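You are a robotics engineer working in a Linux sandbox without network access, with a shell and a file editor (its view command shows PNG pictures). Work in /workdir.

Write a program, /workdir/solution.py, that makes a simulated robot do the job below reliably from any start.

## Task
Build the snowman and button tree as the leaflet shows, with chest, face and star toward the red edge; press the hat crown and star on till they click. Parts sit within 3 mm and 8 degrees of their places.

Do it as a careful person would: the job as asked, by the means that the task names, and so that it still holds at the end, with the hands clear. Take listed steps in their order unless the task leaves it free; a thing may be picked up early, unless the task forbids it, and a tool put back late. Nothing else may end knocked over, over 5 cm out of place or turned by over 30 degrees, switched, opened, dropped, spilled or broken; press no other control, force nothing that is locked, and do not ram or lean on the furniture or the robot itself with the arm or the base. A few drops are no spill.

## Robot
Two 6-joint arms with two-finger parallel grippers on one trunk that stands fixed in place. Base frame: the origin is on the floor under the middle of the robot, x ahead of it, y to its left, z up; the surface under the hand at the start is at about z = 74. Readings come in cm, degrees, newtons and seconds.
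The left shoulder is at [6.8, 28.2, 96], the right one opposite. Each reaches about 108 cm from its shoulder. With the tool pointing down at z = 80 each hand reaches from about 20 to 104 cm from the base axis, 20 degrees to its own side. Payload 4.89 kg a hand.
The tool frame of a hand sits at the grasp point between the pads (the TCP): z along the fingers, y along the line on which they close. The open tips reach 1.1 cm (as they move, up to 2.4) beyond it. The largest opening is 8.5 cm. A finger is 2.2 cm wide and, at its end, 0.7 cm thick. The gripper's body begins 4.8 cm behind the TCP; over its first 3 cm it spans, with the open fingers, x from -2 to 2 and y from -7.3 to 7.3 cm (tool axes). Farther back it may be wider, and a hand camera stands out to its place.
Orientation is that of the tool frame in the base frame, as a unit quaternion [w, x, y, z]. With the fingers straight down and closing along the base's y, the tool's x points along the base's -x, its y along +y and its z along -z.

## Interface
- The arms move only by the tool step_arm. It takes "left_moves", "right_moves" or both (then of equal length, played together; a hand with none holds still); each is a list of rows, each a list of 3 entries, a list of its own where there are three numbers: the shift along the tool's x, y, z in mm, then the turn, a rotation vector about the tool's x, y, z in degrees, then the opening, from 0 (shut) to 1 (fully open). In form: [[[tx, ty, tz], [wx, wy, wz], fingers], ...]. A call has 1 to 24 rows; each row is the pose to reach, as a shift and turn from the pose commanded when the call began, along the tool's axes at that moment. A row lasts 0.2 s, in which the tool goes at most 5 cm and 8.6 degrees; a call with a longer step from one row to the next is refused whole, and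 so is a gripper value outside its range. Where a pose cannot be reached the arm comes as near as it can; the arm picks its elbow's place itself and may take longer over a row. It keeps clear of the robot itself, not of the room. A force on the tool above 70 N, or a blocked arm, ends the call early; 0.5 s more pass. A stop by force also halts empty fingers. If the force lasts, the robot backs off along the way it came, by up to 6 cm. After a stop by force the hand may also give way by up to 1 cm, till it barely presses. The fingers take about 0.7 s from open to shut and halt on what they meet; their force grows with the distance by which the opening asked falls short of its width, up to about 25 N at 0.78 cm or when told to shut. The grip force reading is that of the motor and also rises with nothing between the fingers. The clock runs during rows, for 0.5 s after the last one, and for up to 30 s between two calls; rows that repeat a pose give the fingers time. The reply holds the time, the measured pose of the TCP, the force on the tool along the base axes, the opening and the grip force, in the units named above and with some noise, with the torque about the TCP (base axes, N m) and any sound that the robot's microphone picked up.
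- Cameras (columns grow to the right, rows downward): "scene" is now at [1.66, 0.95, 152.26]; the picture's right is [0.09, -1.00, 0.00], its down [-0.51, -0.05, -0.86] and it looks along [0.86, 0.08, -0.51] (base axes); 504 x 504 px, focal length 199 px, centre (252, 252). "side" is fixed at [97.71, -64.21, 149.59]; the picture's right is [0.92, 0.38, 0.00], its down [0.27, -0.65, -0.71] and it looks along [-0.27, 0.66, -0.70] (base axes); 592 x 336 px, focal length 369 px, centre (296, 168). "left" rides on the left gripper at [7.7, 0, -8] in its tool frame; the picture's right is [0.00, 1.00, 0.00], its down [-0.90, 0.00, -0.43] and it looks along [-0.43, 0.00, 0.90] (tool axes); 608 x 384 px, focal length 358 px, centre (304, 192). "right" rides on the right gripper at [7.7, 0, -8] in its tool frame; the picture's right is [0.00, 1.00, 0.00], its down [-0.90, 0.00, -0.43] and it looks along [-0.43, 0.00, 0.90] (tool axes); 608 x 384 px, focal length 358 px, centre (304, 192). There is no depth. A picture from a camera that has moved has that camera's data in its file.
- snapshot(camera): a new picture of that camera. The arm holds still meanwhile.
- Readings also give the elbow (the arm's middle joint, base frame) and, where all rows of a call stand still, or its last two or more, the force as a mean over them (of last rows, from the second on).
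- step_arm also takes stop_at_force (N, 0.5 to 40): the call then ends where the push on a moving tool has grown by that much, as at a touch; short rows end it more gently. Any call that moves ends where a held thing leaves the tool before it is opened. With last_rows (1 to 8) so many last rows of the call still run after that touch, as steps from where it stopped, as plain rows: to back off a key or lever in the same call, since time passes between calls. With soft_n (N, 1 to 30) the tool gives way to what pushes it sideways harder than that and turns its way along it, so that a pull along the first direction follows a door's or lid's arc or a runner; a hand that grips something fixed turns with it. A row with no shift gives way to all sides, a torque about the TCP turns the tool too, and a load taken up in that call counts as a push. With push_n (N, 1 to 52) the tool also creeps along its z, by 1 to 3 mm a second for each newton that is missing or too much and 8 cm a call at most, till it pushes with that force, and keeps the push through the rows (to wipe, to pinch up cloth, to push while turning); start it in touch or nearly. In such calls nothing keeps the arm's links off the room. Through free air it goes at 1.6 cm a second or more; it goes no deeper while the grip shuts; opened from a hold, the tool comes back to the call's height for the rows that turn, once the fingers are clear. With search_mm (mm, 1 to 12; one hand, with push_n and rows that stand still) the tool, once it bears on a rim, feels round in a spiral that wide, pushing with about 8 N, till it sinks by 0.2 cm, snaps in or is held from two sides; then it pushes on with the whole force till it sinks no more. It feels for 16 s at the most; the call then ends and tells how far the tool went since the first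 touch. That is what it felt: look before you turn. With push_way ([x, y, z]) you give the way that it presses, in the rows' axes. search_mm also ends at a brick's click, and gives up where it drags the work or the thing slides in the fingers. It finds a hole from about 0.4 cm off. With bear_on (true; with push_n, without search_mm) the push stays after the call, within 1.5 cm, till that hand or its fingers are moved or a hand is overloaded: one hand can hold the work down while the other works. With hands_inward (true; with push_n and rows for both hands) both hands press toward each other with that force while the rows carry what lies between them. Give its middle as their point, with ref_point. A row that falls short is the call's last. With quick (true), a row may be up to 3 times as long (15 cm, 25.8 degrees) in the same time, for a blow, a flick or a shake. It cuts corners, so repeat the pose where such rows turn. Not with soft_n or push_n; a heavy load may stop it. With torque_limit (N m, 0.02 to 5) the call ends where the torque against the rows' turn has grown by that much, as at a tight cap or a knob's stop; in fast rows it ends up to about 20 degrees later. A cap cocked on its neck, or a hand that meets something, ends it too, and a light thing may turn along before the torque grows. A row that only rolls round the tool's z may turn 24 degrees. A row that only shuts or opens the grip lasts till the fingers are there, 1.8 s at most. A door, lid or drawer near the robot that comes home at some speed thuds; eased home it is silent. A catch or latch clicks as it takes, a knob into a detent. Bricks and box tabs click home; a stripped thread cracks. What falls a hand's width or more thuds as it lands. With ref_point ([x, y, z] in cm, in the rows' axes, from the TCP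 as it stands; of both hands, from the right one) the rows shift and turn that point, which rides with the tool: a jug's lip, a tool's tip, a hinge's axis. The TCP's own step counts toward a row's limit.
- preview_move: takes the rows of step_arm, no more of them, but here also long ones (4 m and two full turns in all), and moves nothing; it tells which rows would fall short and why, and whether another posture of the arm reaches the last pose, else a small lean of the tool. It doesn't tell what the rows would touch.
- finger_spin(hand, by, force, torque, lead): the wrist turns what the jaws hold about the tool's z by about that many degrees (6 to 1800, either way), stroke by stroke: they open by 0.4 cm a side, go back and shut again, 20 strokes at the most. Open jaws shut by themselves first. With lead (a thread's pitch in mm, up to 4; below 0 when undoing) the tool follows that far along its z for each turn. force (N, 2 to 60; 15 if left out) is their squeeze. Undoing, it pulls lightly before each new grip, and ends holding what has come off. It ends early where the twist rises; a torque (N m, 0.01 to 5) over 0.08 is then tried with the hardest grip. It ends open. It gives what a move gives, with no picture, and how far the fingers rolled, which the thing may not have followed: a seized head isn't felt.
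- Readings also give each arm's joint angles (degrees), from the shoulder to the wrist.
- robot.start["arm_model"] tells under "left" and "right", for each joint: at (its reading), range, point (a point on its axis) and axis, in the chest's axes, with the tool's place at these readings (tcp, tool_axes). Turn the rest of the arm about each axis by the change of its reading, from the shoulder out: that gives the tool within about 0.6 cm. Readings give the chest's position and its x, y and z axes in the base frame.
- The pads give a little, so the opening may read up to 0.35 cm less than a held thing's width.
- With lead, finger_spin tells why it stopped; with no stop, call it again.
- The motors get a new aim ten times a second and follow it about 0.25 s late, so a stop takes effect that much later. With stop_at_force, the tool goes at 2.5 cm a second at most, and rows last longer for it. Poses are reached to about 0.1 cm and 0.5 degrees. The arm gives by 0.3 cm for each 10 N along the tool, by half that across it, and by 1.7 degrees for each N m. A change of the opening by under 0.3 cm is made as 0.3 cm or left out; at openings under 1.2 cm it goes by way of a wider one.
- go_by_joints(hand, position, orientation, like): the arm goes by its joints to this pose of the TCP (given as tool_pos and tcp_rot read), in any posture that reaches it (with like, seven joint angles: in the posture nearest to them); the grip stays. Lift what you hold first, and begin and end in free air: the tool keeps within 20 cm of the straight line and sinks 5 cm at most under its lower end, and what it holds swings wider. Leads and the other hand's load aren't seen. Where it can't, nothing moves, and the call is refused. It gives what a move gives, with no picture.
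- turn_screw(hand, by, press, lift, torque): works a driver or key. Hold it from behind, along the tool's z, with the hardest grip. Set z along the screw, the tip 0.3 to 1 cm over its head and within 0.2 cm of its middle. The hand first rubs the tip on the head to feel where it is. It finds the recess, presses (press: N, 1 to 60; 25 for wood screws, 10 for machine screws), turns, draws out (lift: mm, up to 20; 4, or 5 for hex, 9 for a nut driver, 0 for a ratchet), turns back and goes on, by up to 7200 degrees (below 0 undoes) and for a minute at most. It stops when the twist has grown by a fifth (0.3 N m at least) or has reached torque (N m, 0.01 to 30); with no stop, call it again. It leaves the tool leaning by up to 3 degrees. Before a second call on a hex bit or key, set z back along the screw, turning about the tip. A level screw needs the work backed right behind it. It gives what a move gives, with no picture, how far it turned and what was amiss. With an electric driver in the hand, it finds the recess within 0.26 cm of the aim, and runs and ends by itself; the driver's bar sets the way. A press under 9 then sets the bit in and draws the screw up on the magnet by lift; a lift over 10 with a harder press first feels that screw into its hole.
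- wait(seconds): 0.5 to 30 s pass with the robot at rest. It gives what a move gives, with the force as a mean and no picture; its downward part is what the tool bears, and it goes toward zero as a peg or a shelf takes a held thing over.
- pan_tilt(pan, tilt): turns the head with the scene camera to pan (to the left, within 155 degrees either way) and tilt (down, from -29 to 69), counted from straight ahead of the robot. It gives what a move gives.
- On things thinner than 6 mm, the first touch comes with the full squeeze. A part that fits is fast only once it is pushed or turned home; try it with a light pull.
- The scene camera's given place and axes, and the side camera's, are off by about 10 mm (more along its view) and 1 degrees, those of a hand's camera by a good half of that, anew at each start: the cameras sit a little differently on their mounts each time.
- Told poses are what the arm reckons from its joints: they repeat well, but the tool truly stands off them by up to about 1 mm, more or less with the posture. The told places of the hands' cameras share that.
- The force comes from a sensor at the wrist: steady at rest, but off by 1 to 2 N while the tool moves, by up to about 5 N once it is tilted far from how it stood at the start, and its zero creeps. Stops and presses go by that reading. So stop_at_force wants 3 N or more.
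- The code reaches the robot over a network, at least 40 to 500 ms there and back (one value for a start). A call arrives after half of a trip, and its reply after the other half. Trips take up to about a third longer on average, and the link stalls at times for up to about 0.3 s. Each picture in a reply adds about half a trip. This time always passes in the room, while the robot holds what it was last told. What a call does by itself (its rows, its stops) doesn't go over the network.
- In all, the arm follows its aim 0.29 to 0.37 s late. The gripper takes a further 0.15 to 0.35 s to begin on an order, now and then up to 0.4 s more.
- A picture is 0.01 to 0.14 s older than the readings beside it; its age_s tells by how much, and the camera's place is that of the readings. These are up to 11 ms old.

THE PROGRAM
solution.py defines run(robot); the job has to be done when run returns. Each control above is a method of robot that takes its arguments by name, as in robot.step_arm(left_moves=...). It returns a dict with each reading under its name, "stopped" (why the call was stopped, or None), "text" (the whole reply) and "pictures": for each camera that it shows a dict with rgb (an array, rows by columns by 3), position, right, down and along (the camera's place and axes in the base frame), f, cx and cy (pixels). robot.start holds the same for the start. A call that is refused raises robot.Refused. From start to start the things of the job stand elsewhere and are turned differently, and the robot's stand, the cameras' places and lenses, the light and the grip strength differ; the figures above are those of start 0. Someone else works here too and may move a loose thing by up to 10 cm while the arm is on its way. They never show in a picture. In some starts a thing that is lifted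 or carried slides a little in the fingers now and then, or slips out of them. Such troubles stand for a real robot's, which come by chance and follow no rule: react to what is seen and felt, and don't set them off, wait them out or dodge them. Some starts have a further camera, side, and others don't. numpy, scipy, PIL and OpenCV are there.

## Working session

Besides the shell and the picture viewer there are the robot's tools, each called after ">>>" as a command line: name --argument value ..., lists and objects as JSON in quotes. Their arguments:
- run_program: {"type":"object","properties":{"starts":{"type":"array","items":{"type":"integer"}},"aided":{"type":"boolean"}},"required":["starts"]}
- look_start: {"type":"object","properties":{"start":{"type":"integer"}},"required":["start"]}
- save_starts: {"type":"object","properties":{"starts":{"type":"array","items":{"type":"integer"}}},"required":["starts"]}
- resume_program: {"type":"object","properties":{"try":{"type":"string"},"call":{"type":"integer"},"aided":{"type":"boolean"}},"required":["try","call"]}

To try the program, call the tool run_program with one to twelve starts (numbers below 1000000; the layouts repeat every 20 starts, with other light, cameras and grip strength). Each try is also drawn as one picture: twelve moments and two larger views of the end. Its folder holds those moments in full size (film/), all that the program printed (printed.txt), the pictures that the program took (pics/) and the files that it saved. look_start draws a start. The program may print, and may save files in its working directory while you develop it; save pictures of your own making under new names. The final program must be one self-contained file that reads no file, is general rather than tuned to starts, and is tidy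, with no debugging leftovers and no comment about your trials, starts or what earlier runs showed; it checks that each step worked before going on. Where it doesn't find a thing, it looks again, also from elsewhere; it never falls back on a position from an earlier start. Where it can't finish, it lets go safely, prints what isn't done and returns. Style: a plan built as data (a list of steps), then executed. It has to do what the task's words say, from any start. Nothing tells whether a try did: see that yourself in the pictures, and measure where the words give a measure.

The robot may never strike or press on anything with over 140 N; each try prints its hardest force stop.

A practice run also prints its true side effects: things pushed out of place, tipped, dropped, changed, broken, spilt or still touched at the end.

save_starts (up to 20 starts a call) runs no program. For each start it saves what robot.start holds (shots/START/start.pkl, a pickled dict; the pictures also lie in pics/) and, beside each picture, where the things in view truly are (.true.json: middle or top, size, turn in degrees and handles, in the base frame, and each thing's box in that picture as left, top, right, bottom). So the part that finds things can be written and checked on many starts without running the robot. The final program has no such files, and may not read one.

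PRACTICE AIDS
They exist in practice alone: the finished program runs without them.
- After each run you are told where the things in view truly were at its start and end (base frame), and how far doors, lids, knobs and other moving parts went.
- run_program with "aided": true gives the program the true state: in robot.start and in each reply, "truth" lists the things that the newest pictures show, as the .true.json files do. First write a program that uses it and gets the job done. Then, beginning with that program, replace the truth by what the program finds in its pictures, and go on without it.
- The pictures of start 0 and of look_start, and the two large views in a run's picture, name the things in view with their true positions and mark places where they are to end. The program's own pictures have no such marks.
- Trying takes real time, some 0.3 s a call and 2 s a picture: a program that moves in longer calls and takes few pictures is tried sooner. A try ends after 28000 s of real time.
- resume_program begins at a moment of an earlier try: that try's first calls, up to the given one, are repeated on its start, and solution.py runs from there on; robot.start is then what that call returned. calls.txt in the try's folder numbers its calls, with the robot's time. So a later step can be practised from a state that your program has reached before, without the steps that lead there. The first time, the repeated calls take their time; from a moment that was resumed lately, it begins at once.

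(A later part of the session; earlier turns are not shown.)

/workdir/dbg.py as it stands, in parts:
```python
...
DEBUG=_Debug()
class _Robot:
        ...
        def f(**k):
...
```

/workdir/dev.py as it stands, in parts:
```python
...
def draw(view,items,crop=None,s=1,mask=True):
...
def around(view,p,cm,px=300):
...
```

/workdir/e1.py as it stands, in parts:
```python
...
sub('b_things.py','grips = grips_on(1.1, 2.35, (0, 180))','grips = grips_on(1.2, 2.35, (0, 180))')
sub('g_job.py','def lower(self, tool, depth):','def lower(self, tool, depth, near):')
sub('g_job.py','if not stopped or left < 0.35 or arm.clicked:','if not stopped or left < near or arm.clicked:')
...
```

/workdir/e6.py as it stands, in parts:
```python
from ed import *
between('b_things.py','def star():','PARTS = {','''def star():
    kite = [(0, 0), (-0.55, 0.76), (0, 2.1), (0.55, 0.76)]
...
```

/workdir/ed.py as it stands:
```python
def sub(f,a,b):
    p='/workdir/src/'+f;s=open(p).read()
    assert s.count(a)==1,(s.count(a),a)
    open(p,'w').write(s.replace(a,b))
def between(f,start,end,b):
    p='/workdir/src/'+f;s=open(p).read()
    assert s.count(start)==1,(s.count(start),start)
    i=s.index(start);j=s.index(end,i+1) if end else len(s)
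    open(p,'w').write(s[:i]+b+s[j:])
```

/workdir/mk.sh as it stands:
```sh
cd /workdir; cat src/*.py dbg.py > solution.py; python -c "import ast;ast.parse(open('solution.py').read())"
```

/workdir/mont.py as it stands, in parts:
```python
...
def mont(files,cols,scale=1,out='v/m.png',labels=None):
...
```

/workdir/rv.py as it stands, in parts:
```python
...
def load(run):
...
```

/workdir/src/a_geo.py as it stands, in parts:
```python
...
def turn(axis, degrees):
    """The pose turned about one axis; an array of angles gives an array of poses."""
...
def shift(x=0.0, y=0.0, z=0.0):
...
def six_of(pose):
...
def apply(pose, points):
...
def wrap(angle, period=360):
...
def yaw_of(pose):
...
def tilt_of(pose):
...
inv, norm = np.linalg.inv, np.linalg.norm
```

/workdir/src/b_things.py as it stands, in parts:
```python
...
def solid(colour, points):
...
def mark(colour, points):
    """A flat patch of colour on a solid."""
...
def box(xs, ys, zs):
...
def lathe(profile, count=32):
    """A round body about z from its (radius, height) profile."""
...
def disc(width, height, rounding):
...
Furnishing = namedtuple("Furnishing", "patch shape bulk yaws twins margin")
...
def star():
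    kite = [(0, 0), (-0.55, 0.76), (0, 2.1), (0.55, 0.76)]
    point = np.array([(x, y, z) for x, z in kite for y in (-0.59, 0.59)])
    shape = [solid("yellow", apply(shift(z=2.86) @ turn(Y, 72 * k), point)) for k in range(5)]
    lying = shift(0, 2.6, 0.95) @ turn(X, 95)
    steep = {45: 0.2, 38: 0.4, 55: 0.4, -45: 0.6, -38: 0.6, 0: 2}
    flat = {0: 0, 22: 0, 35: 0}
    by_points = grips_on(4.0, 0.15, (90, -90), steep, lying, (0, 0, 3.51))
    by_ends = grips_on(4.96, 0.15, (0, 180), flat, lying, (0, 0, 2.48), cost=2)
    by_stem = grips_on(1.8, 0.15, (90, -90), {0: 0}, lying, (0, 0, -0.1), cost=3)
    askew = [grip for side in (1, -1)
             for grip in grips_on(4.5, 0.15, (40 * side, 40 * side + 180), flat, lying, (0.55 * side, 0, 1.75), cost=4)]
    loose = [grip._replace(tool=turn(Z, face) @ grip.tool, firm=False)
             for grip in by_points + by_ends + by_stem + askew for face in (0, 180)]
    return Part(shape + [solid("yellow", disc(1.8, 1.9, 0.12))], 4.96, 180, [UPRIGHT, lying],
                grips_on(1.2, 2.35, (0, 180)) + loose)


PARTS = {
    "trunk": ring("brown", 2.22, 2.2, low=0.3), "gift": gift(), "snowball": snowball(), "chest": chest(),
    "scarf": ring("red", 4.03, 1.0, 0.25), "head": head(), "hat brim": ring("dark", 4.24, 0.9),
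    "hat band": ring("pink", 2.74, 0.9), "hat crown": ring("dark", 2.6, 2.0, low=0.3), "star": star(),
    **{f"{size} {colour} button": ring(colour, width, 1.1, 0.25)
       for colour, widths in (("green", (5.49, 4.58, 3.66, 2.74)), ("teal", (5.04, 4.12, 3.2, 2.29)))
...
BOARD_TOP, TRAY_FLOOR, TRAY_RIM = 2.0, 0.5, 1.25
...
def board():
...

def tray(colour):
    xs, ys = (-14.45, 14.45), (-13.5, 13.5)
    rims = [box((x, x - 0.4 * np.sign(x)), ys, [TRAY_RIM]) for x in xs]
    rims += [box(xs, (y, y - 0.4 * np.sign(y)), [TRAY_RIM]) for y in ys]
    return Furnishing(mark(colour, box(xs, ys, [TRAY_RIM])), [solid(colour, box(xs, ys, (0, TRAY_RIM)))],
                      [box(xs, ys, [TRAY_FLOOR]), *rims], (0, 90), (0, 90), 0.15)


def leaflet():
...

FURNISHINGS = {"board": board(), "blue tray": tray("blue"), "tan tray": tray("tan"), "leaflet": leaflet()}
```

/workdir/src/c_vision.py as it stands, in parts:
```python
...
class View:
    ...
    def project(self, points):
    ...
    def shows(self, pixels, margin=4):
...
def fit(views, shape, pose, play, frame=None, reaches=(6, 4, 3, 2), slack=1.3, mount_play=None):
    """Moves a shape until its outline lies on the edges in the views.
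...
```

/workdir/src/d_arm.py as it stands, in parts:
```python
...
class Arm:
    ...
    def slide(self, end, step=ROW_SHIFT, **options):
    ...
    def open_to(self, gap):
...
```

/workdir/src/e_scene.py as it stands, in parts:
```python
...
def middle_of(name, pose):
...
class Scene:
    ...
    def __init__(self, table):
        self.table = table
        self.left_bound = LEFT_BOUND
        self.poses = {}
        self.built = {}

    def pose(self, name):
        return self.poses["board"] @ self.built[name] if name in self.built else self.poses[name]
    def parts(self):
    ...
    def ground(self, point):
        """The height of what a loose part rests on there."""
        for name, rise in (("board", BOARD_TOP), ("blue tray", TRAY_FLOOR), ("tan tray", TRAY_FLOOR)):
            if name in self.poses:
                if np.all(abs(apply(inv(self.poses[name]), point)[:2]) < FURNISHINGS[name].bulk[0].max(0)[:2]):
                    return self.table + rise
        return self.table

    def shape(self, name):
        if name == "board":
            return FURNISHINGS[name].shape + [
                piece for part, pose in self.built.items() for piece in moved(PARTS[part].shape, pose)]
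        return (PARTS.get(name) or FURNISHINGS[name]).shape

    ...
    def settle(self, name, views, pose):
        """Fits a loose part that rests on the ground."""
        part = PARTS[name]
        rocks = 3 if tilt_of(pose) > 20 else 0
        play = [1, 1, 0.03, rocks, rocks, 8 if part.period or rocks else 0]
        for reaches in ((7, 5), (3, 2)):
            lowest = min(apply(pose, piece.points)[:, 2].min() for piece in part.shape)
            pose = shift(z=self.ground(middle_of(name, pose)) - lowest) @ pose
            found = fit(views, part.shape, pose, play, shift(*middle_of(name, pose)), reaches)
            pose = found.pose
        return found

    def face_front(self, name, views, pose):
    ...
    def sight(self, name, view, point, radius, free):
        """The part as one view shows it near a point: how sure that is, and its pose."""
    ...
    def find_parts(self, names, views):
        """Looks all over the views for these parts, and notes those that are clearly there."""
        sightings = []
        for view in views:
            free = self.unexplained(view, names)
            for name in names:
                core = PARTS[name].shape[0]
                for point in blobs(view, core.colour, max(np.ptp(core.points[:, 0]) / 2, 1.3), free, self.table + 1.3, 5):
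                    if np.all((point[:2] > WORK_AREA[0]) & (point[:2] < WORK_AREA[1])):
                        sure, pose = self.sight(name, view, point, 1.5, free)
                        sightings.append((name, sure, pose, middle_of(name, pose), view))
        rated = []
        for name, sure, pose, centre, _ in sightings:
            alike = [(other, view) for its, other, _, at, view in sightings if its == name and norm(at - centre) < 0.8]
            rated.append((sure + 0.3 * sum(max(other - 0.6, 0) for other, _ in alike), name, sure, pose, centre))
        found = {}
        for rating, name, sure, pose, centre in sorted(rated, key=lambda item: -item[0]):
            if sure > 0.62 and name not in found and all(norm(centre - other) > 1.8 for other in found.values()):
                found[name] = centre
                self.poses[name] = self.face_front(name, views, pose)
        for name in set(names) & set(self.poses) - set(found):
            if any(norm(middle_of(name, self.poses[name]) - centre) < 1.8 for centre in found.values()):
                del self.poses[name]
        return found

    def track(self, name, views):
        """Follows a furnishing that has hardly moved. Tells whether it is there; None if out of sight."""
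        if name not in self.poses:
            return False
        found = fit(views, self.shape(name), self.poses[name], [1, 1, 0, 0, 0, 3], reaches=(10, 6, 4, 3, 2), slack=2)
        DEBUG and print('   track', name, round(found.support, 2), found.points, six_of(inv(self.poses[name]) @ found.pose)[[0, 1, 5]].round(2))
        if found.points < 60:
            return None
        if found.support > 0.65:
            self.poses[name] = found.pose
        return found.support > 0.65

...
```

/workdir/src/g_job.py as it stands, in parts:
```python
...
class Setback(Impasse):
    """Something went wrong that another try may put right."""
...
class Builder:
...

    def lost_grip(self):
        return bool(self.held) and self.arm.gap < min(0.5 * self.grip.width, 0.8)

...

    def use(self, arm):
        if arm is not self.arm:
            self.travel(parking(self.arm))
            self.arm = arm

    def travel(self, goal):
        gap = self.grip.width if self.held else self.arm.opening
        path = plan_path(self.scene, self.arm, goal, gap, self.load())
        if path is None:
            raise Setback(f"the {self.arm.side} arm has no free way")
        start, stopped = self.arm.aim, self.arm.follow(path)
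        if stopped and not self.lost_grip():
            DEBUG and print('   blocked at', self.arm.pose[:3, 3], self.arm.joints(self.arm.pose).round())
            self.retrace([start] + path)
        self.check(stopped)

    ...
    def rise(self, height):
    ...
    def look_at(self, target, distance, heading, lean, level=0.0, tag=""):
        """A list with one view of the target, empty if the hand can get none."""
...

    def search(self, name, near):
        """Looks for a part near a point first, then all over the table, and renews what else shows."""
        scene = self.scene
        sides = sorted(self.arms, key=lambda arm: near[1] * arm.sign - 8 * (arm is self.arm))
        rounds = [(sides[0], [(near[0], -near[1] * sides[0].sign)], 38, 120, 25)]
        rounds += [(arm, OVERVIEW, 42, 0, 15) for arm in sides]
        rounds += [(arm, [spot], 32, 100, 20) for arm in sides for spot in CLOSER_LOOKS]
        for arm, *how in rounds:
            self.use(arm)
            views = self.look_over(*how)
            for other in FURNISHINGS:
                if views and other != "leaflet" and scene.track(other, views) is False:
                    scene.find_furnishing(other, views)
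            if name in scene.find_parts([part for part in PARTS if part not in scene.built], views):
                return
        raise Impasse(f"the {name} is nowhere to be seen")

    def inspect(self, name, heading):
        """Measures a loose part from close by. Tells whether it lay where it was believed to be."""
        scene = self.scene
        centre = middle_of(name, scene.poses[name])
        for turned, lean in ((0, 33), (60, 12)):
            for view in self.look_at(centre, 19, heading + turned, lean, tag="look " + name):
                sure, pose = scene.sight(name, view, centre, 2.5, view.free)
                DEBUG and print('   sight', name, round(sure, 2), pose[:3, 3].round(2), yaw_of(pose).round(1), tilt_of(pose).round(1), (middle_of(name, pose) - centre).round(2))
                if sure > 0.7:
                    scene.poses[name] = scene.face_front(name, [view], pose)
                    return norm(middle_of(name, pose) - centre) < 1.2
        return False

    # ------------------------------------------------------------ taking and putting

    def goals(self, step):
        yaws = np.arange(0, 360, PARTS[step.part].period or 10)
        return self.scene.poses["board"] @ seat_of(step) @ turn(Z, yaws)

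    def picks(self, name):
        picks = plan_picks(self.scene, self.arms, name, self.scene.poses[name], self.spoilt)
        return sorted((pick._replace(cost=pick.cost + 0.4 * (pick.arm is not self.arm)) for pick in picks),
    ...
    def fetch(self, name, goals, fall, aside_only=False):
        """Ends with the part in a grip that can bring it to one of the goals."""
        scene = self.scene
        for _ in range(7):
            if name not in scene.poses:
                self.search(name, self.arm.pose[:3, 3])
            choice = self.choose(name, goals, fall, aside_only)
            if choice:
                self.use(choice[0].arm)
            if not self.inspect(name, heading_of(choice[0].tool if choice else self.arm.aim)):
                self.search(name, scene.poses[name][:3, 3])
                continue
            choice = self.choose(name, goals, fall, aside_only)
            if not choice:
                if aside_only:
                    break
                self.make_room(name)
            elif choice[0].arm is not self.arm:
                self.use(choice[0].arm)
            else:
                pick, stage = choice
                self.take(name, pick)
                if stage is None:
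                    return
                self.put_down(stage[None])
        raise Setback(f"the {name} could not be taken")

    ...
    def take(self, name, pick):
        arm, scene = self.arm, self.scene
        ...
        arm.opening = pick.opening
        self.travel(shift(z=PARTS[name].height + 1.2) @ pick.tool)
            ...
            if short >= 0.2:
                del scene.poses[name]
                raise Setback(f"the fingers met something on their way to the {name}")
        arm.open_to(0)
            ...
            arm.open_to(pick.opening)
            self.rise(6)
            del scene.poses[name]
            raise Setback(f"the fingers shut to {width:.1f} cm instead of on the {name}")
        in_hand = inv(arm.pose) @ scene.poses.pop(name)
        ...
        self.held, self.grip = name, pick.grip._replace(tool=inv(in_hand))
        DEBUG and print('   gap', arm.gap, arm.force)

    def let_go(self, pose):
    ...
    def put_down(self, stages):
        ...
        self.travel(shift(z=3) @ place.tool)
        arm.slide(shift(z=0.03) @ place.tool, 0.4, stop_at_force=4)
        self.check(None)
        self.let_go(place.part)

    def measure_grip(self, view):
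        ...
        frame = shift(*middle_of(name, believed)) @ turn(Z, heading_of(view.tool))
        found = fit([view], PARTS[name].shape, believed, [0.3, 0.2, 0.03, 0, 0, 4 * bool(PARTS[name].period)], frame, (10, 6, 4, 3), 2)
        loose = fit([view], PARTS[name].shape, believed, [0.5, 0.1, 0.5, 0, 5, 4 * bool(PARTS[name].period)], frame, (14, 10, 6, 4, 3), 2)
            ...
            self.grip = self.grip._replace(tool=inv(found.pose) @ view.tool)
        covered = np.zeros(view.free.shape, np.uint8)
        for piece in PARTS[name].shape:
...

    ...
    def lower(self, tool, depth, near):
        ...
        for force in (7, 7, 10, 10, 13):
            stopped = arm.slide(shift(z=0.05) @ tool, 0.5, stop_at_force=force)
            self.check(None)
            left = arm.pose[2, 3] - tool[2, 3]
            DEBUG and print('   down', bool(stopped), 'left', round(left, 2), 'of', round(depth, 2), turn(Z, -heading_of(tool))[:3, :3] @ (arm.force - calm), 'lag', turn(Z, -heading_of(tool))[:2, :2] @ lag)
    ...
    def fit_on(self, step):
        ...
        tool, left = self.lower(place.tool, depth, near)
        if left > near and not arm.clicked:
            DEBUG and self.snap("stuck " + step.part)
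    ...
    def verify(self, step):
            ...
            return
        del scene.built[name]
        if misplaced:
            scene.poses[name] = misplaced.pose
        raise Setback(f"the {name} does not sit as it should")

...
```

View /workdir/v/a.png

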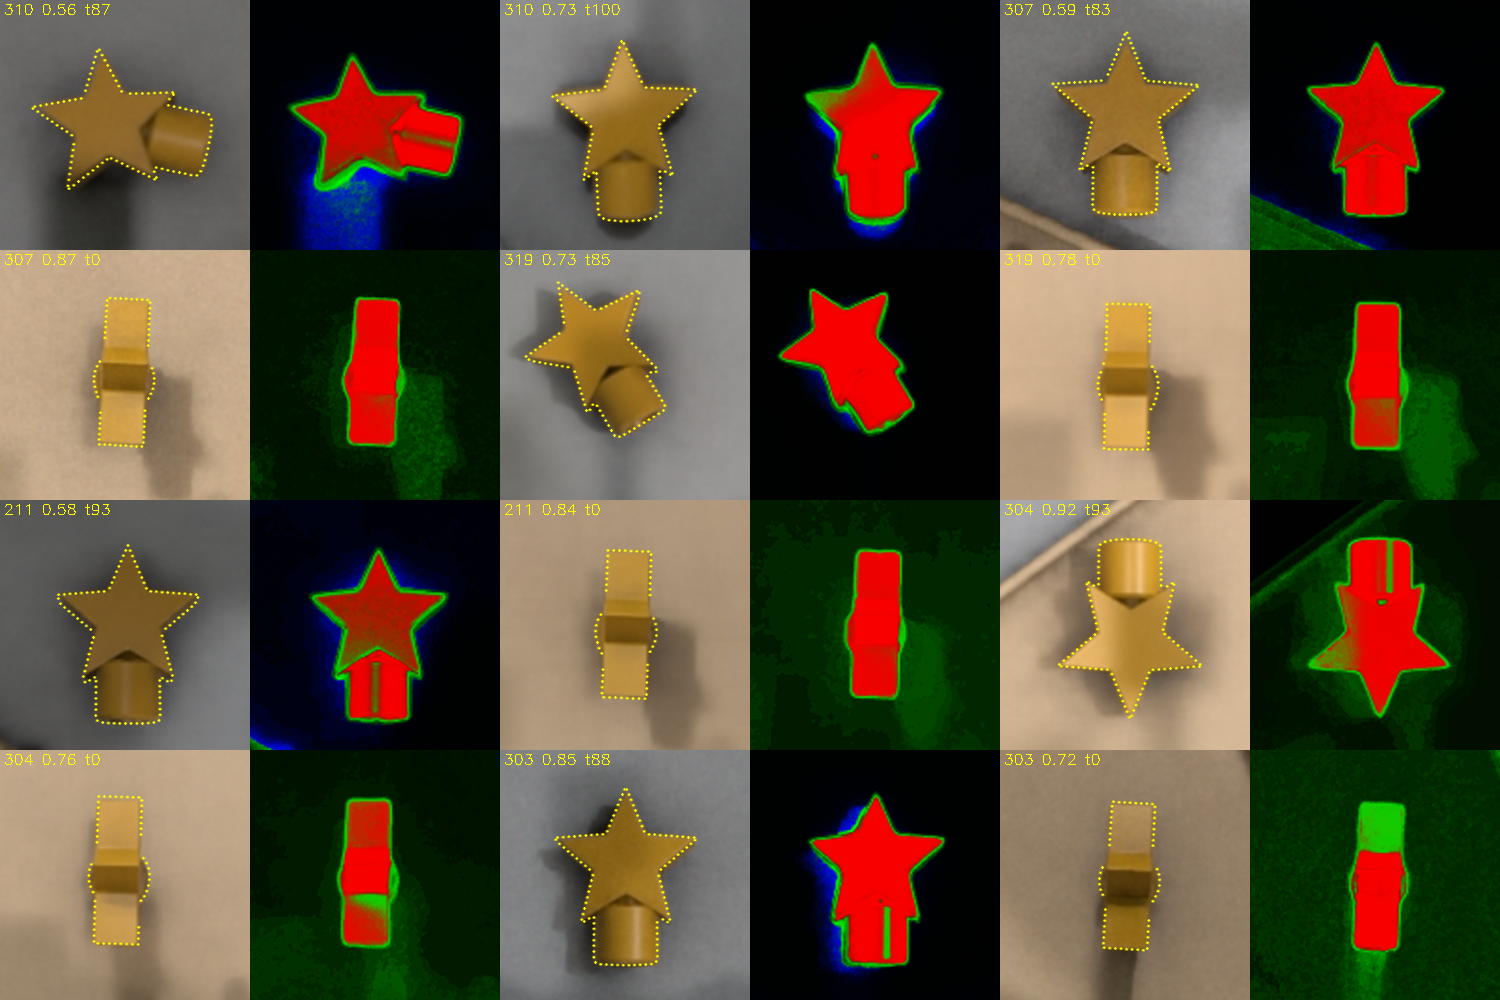

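```bash
cd /workdir && cat > t27.py <<'E'
from rv import *
D=[]
for run in sorted(glob.glob('runs/01[45]_start*')):
    for d in load(run.split('/')[-1]):
        if d['tag'] in('look star','pregrip star') and sum(1 for e in D if e[2]==run)<4:
            v=d['view'];s=d['scene'];su,p=s.sight('star',v,middle_of('star',s.pose('star')),2.5,v.free)
            if su>.5:
                if tilt_of(p)>20:
                    c=middle_of('star',p);z=p[:3,2];p=turn(Z,np.degrees(np.arctan2(z[1],z[0]))+90)@turn(X,95.6);p=shift(*(c-middle_of('star',p)))@p
                D.append((v,s,run,p))
print(len(D))
def shape(ri,ro,hub,th,sr,sh):
    a=np.radians(36);kite=[(0,0),(-ri*np.sin(a),ri*np.cos(a)),(0,ro),(ri*np.sin(a),ri*np.cos(a))]
    point=np.array([(x,y,z) for x,z in kite for y in(-th,th)])
    return [solid("yellow",apply(shift(z=hub)@turn(Y,72*k),point)) for k in range(5)]+[solid("yellow",disc(2*sr,sh,.12))]
def score(x,rock=0):
    sh=shape(*x);o=[]
    for v,s,r,p in D:
        low=min(apply(p,q.points)[:,2].min() for q in sh);c=middle_of('star',p);p=shift(z=s.ground(c)-low)@p
        rk=rock*(tilt_of(p)>20)
        o.append((fit([v],sh,p,[1,1,.03,rk,rk,8],shift(*c),(5,3,2),1.0).support,tilt_of(p)>20))
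    o=np.array(o);return o[:,0].mean(),o[o[:,1]==1,0].mean(),o[o[:,1]==0,0].mean()
x=np.array([.94,2.1,2.86,.59,.9,1.9]);best=score(x);print(best,score(x,3))
for it in range(2):
  for i,st in enumerate((.04,.04,.04,.03,.03,.15)):
    for sg in(1,-1):
        while True:
            y=x.copy();y[i]+=sg*st/(1+it);sc=score(y)
            if sc[0]>best[0]+.001: x,best=y,sc
            else: break
    print(x,np.round(best,3),flush=True)
print(score(x,2))
E
time python t27.py
```

```text
60
(np.float64(0.7778687559330054), np.float64(0.7572782640289666), np.float64(0.8344926086691133)) (np.float64(0.8089752061374914), np.float64(0.7996961506714471), np.float64(0.8344926086691133))
[0.9  2.1  2.86 0.59 0.9  1.9 ] [0.79 0.77 0.84]
[0.9  2.06 2.86 0.59 0.9  1.9 ] [0.82 0.79 0.89]
[0.9  2.06 2.86 0.59 0.9  1.9 ] [0.82 0.79 0.89]
[0.9  2.06 2.86 0.59 0.9  1.9 ] [0.82 0.79 0.89]
[0.9  2.06 2.86 0.59 0.84 1.9 ] [0.86 0.84 0.93]
[0.9  2.06 2.86 0.59 0.84 2.05] [0.86 0.84 0.93]
[0.92 2.06 2.86 0.59 0.84 2.05] [0.86 0.84 0.93]
[0.92 2.06 2.86 0.59 0.84 2.05] [0.86 0.84 0.93]
[0.92 2.06 2.86 0.59 0.84 2.05] [0.86 0.84 0.93]
[0.92 2.06 2.86 0.57 0.84 2.05] [0.86 0.85 0.92]
[0.92 2.06 2.86 0.57 0.84 2.05] [0.86 0.85 0.92]
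[0.92 2.06 2.86 0.57 0.84 2.12] [0.87 0.85 0.92]
(np.float64(0.8770763650504624), np.float64(0.8607977230601471), np.float64(0.9218426305238294))
real	2m25.505s
user	2m19.023s
sys	0m2.117s
```

```bash
cd /workdir && python lg.py 015_start313 setup,trunk,gift 900; python lg.py 015_start319 chest 700;  python lg.py 015_start304 star 1500 | cut -c500-; grep -c . runs/015_start313/calls.txt; for f in runs/01[45]*/dbg.txt; do echo -n "$(echo $f | cut -c15-17):$(grep -c 'mount' $f) "; done
```

```text
# setup board [.39 .97 2136 .2 .5 2052 .09 .54 388] | blue tray [.82 .96 390 .28 .66 382 .28 .66 338] | tan tray [.44 .94 520 .2 .75 520 .18 .63 487] | leaflet [.08 .77 83 .18 1 76 .06 .77 80] | mount left [-.38 .39 -.3 .42 .55 .25] .66 2629 [68.39 6.44 73.92] 24.9 | board [.28 .97 711 .15 .51 685 .06 .45 748] | mount left [.19 .25 -.31 .21 .49 .26] .97 1414 [63.4 8.59 73.9] 22.8 | mount right [.63 -.23 -.18 .19 -.11 .23] .64 2226 [63.37 8.61 73.99] 22.6 | board [.34 .99 688 .17 .48 687 .06 .33 721] | mount right [.59 -.21 -.14 .25 .01 .09] .98 1387 [63.38 8.62 73.94] 22.8 | tb .21 2041 [-.16 -.08 .06] | track blue tray .97 394 [.08 .51 -.24] | track tan tray .88 520 [-.4 .61 -.1] | track leaflet .93 79 [.28 .37 -.13] | 
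# trunk 97.8 sight .92 [67.7 -13.83 74.42] 0 0 [-.04 .04 0] | take right cost .1 h -120 l 33 2.2 3.80 | pregrip 1 56 [-.06 -.05 0] | gap 2.16 [.8 1.1 1.6] | in hand .92 40 [.07 .03 0 0 0 0] .95 40 [.06 .03 .07 0 -.54 0] | tb .99 143 [.02 .02 -.03] | tip 1 10 [.02 0] | place h -107 l 33 short 0 cost .2 | down False left .07 of 12.4 [.16 -.16 .1] lag [.02 0] | tb .92 374 [0 -.06 -.05] | verify .94 31 [-.01 .02 -.25 0 0 0] | 
# gift 139.2 sight .81 [69.48 43.19 74.42] -.2 0 [-.17 -.15 0] | take left cost .1 h 0 l 33 2.6 4.2 | pregrip .78 178 [.02 0 0] | gap 2.59 [-.7 -.1 .2] | in hand .72 149 [.06 -.02 0 0 0 .03] .65 151 [.08 -.1 .02 0 -1.54 -.09] | tb .96 307 [-.01 .02 .09] | in hand .65 151 [0 -.09 0 0 0 -.08] .67 145 [.05 -.08 -.34 0 2.07 -.19] | tb .99 218 [.01 .06 .19] | place h -67 l 33 short 0 cost 0 | down False left .09 of 1.3 [.31 -2.31 .7] lag [.01 .01] | tb .98 352 [0 -.05 .06] | verify .92 92 [.02 .07 .08 0 0 -.41] | 
# chest 194.2 sight 0 [80.8 26.14 74.43] 140 0 [2.1 1.36 0] | sight 0 [80.57 22.6 74.43] 40 0 [1.87 -2.18 0] | tb .97 78 [-.07 -.06 .07] | track blue tray 1 87 [-.04 -.02 .04] | track tan tray 0 0 [0 0 0] | sight .92 [70.17 28.22 74.45] 91.4 0 [-.04 .02 .01] | take left cost .5 h -65 l 33 4.5 6.1 | pregrip .91 174 [0 -.07 0] | gap 4.48 [1.1 -.6 -.4] | in hand .93 150 [.07 -.1 .02 0 0 -.05] .93 149 [.06 -.11 .04 0 1.56 .09] | tb .99 136 [.07 .07 -.18] | tip 1 10 [-.02 0] | place h 15 l 33 short 0 cost .3 | down False left .06 of 10.8 [-.46 -.19 .5] lag [-.04 -.02] | tb .99 342 [-.02 .03 .09] | verify .84 109 [-.01 .01 .08 0 0 .2] | 
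 True left .81 of 1.4 [-.42 -.4 -.8] lag [-.03 .02] | feel [-.75 -.11 -.2] | down True left .22 of 1.4 [-.87 .24 1.4] lag [-.03 .02] | press 12 True .2 [-.3 .1 -.1] | heard: snap t 749.9 call 340 | press 20 True .11 [-1.8 -1.3 -1] | tb .95 219 [0 -.04 .23] | verify .9 32 [.02 -.01 .13 0 0 1.08] | The snowman and the tree are built | 
466
209:2 211:2 214:2 217:2 301:2 302:2 303:2 304:2 305:2 307:2 310:2 313:4 315:2 316:2 318:2 319:2 
```

```bash
cd /workdir && cat > t28.py <<'E'
from rv import *
ims=[];lab=[]
for run in ('015_start318','015_start302','015_start310','015_start304','015_start316','015_start313'):
    L=load(run);T=L[-1]['scene'].poses['tan tray'];y=yaw_of(T)
    T=T@turn(Z,180*(abs(wrap(y))>90));p=apply(T,(9.2,-8.5,.5))
    c=sorted([(norm(d['view'].pose[:3,3]-p),k) for k,d in enumerate(L) if d['view'].shows(d['view'].project(p[None]),30).all()])
    for _,k in c[:2]:
        v=L[k]['view'];ims.append(draw(v,[([solid('tan',lathe([(.4,0),(.4,1)]))],shift(*p))],**around(v,p,4,250)));lab.append(f'{run[-3:]} {y:.0f} {k}')
mont(ims,6,1,'v/a.png',lab)
E
python t28.py
```

```text
(no output)
```

View /workdir/v/a.png

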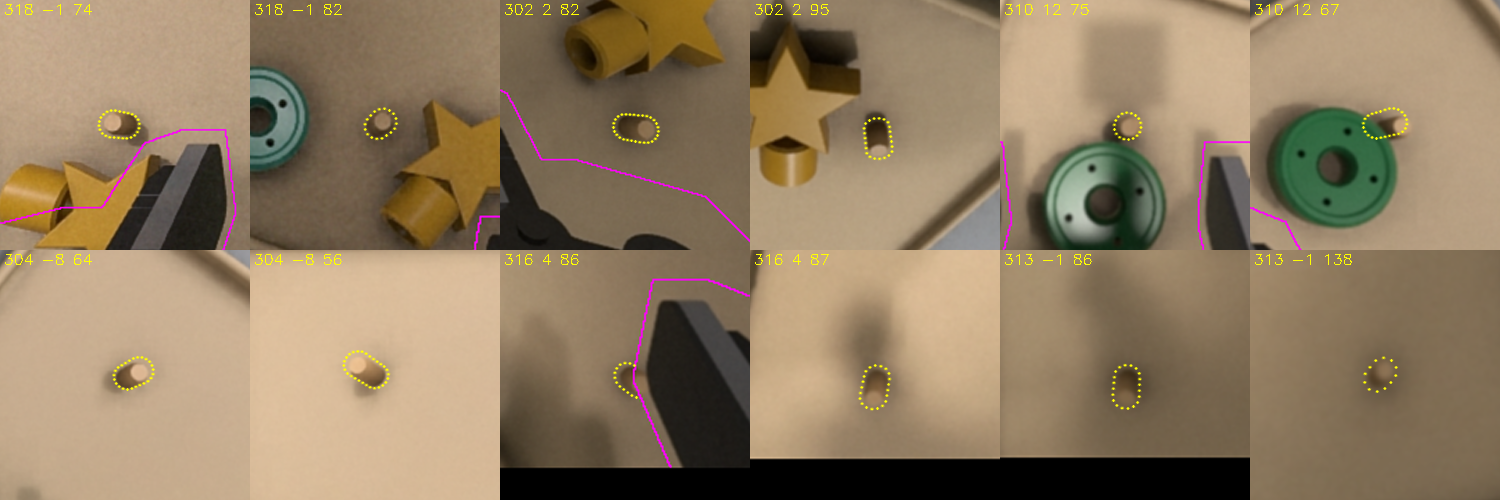

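```bash
cd /workdir && cat > e7.py <<'E'
from ed import *
sub('b_things.py','kite = [(0, 0), (-0.55, 0.76), (0, 2.1), (0.55, 0.76)]','kite = [(0, 0), (-0.54, 0.74), (0, 2.07), (0.54, 0.74)]')
sub('b_things.py','for y in (-0.59, 0.59)])','for y in (-0.58, 0.58)])')
sub('b_things.py','disc(1.8, 1.9, 0.12)','disc(1.7, 2.05, 0.12)')
sub('b_things.py','def tray(colour):','def tray(colour, pegs=()):')
sub('b_things.py','''    return Furnishing(mark(colour, box(xs, ys, [TRAY_RIM])), [solid(colour, box(xs, ys, (0, TRAY_RIM)))],
                      [box(xs, ys, [TRAY_FLOOR]), *rims], (0, 90), (0, 90), 0.15)''','''    bulk = [box(xs, ys, [TRAY_FLOOR]), *rims, *[lathe([(0.4, TRAY_FLOOR + 1)], 8) + [x, y, 0] for x, y in pegs]]
    return Furnishing(mark(colour, box(xs, ys, [TRAY_RIM])), [solid(colour, box(xs, ys, (0, TRAY_RIM)))],
                      bulk, (0, 90), (0, 90), 0.15)''')
sub('b_things.py','''FURNISHINGS = {"board": board(), "blue tray": tray("blue"), "tan tray": tray("tan"), "leaflet": leaflet()}''','''# The tan tray has a peg for the star; it is allowed for in both corners in which it can be.
FURNISHINGS = {"board": board(), "blue tray": tray("blue"), "tan tray": tray("tan", [(9.2, -8.5), (-9.2, 8.5)]),
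               "leaflet": leaflet()}''')
sub('e_scene.py','''        self.built = {}
''','''        self.built = {}
        self.missed = {name: [] for name in PARTS}
''')
sub('e_scene.py','''        """The height of what a loose part rests on there."""
''','''        """The height of what a loose part rests on there."""
        tops = [self.pose(name)[2, 3] + PARTS[name].height for name in self.built
                if norm(self.pose(name)[:2, 3] - point[:2]) < 1.2]
        if tops:
            return max(tops)
''')
sub('e_scene.py','''    def shape(self, name):''','''    def forget(self, name):
        """Notes that a loose part is not where it was believed to be."""
        self.missed[name].append(middle_of(name, self.poses.pop(name)))

    def shape(self, name):''')
sub('e_scene.py','rocks = 3 if','rocks = 2 if')
sub('e_scene.py','''        """Looks all over the views for these parts, and notes those that are clearly there."""''','''        """Looks all over the views for these parts and notes them; for a missing part a faint sighting will do."""''')
sub('e_scene.py','''            if sure > 0.62 and name not in found and all(norm(centre - other) > 1.8 for other in found.values()):
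''','''            if name in found or any(norm(centre - other) < 1.8 for other in found.values()):
                continue
            if sure > 0.62 or sure > 0.35 and name not in self.poses and self.unclaimed(name, centre):
''')
sub('e_scene.py','''    def track(self, name, views):''','''    def unclaimed(self, name, point):
        """Whether no known part lies at the point, and this one has not been missed there."""
        taken = [middle_of(other, self.pose(other)) for other in self.parts()] + self.missed[name]
        return all(norm(point - other) > 2.5 for other in taken)

    def track(self, name, views):''')
between('g_job.py','    def lost_grip(self):','    def use(self, arm):','''    def lost_grip(self, stopped):
        return bool(self.held) and (self.arm.gap < 0.6 * self.grip.width or "left the tool" in (stopped or ""))

    def check(self, stopped):
        """Raises a setback if the held part is gone or the move was stopped."""
        DEBUG and stopped and print('   stopped:', stopped[:90], self.arm.pose[:3, 3], self.arm.force, self.arm.gap)
        self.check_grip(stopped)
        if stopped:
            raise Setback(f"the {self.arm.side} arm {stopped.split(';')[0]}")

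    def check_grip(self, stopped):
        """Raises a setback if the held part is gone. It is then first looked for right below the hand."""
        if self.lost_grip(stopped):
            name, self.held = self.held, None
            pose = self.arm.pose @ inv(self.grip.tool)
            self.scene.poses[name] = shift(z=self.scene.ground(pose[:3, 3]) - pose[2, 3]) @ pose
            self.arm.open_to(self.grip.width + 1.2)
            raise Setback(f"the {name} slipped out of the fingers")

''')
sub('g_job.py','if stopped and not self.lost_grip():','if stopped and not self.lost_grip(stopped):')
sub('g_job.py','''    def search(self, name, near):
        """Looks for a part near a point first, then all over the table, and renews what else shows."""
        scene = self.scene
''','''    def search(self, name):
        """Looks for a part near where it was missed, then all over the table, and renews what else shows."""
        scene = self.scene
        near = (scene.missed[name] or [self.arm.pose[:3, 3]])[-1]
''')
between('g_job.py','    def inspect(self, name, heading):','    # ------------------------------------------------------------ taking','''    def inspect(self, name, heading):
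        """Measures a loose part from close by. Tells whether it lay where it was believed to be."""
        scene = self.scene
        centre, best, found = middle_of(name, scene.poses[name]), 0.55, None
        for turned, lean in ((0, 33), (60, 12)):
            for view in self.look_at(centre, 19, heading + turned, lean, tag="look " + name):
                sure, pose = scene.sight(name, view, centre, 2.5, view.free)
                DEBUG and print('   sight', name, round(sure, 2), pose[:3, 3].round(2), yaw_of(pose).round(1), tilt_of(pose).round(1), (middle_of(name, pose) - centre).round(2))
                if sure > best:
                    best, found = sure, scene.face_front(name, [view], pose)
            if best > 0.7:
                break
        if found is None:
            scene.forget(name)
            return False
        scene.poses[name] = found
        return norm(middle_of(name, found) - centre) < 1.2

''')
sub('g_job.py','''                self.search(name, self.arm.pose[:3, 3])''','''                self.search(name)''')
sub('g_job.py','''                self.search(name, scene.poses[name][:3, 3])
                continue''','''                continue''')
sub('g_job.py','''                del scene.poses[name]
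                raise Setback(f"the fingers met''','''                raise Setback(f"the fingers met''')
sub('g_job.py','''            self.rise(6)
            del scene.poses[name]
''','''            self.rise(6)
''')
sub('g_job.py','''        arm.slide(shift(z=0.03) @ place.tool, 0.4, stop_at_force=4)
        self.check(None)''','''        self.check_grip(arm.slide(shift(z=0.03) @ place.tool, 0.4, stop_at_force=4))''')
sub('g_job.py','''stop_at_force=force)
            self.check(None)
            left =''','''stop_at_force=force)
            self.check_grip(stopped)
            left =''')
sub('g_job.py','''arm.force)
            self.check(None)''','''arm.force)
            self.check_grip(stopped)''')
sub('g_job.py','if left > near and not arm.clicked:','if left > max(near, depth - 2) and not arm.clicked:')
between('g_job.py','        found = fit([view], PARTS[name].shape, believed, [0.3','        covered = np.zeros(view.free','''        twist = 4 * bool(PARTS[name].period)
        found = fit([view], PARTS[name].shape, believed, [0.3, 0.2, 0.03, 0, 0, twist], frame, (10, 6, 4, 3), 2)
        slid = fit([view], PARTS[name].shape, believed, [0.8, 0.1, 0.4, 0, 0, twist], frame, (26, 16, 10, 6, 4, 3), 2)
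        DEBUG and print('   in hand', name, *[(round(f.support, 2), f.points, six_of(inv(frame) @ f.pose @ inv(believed) @ frame).round(2)) for f in (found, slid)])
        if slid.support > found.support + 0.25:
            found = slid
        if found.support > 0.55:
            self.grip = self.grip._replace(tool=inv(found.pose) @ view.tool)
''')
E
python e7.py && sh mk.sh && cat > t29.py <<'E'
from rv import *
for run in ('015_start310','015_start316','015_start313','015_start307'):
    L=load(run);s=L[18]['scene'];V=[d['view'] for d in L[:18] if d['tag'] in('survey','board')]
    old={n:s.poses.pop(n) for n in PARTS if n in s.poses}
    t=time.time();f=s.find_parts(list(PARTS),V);print(run,len(V),len(f),f.get('star'),[n for n in old if n in f and norm(middle_of(n,old[n])-f[n])>.5],round(time.time()-t))
    del L,V
E
python t29.py
```

```text
015_start310 18 18 [ 91.21 -24.52  74.83] [] 38
015_start316 18 18 [ 67.25 -13.62  74.76] [] 36
015_start313 18 18 [100.36 -15.81  74.8 ] [] 33
015_start307 18 18 [ 77.3  -27.95  74.74] [] 34
```

```bash
cd /workdir && cat > e8.py <<'E'
from ed import *
sub('g_job.py','''        del scene.built[name]
        if misplaced:
            scene.poses[name] = misplaced.pose
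''','''        scene.poses[name] = misplaced.pose if misplaced else scene.pose(name)
        del scene.built[name]
''')
E
python e8.py && sh mk.sh
```

```text
(no output)
```

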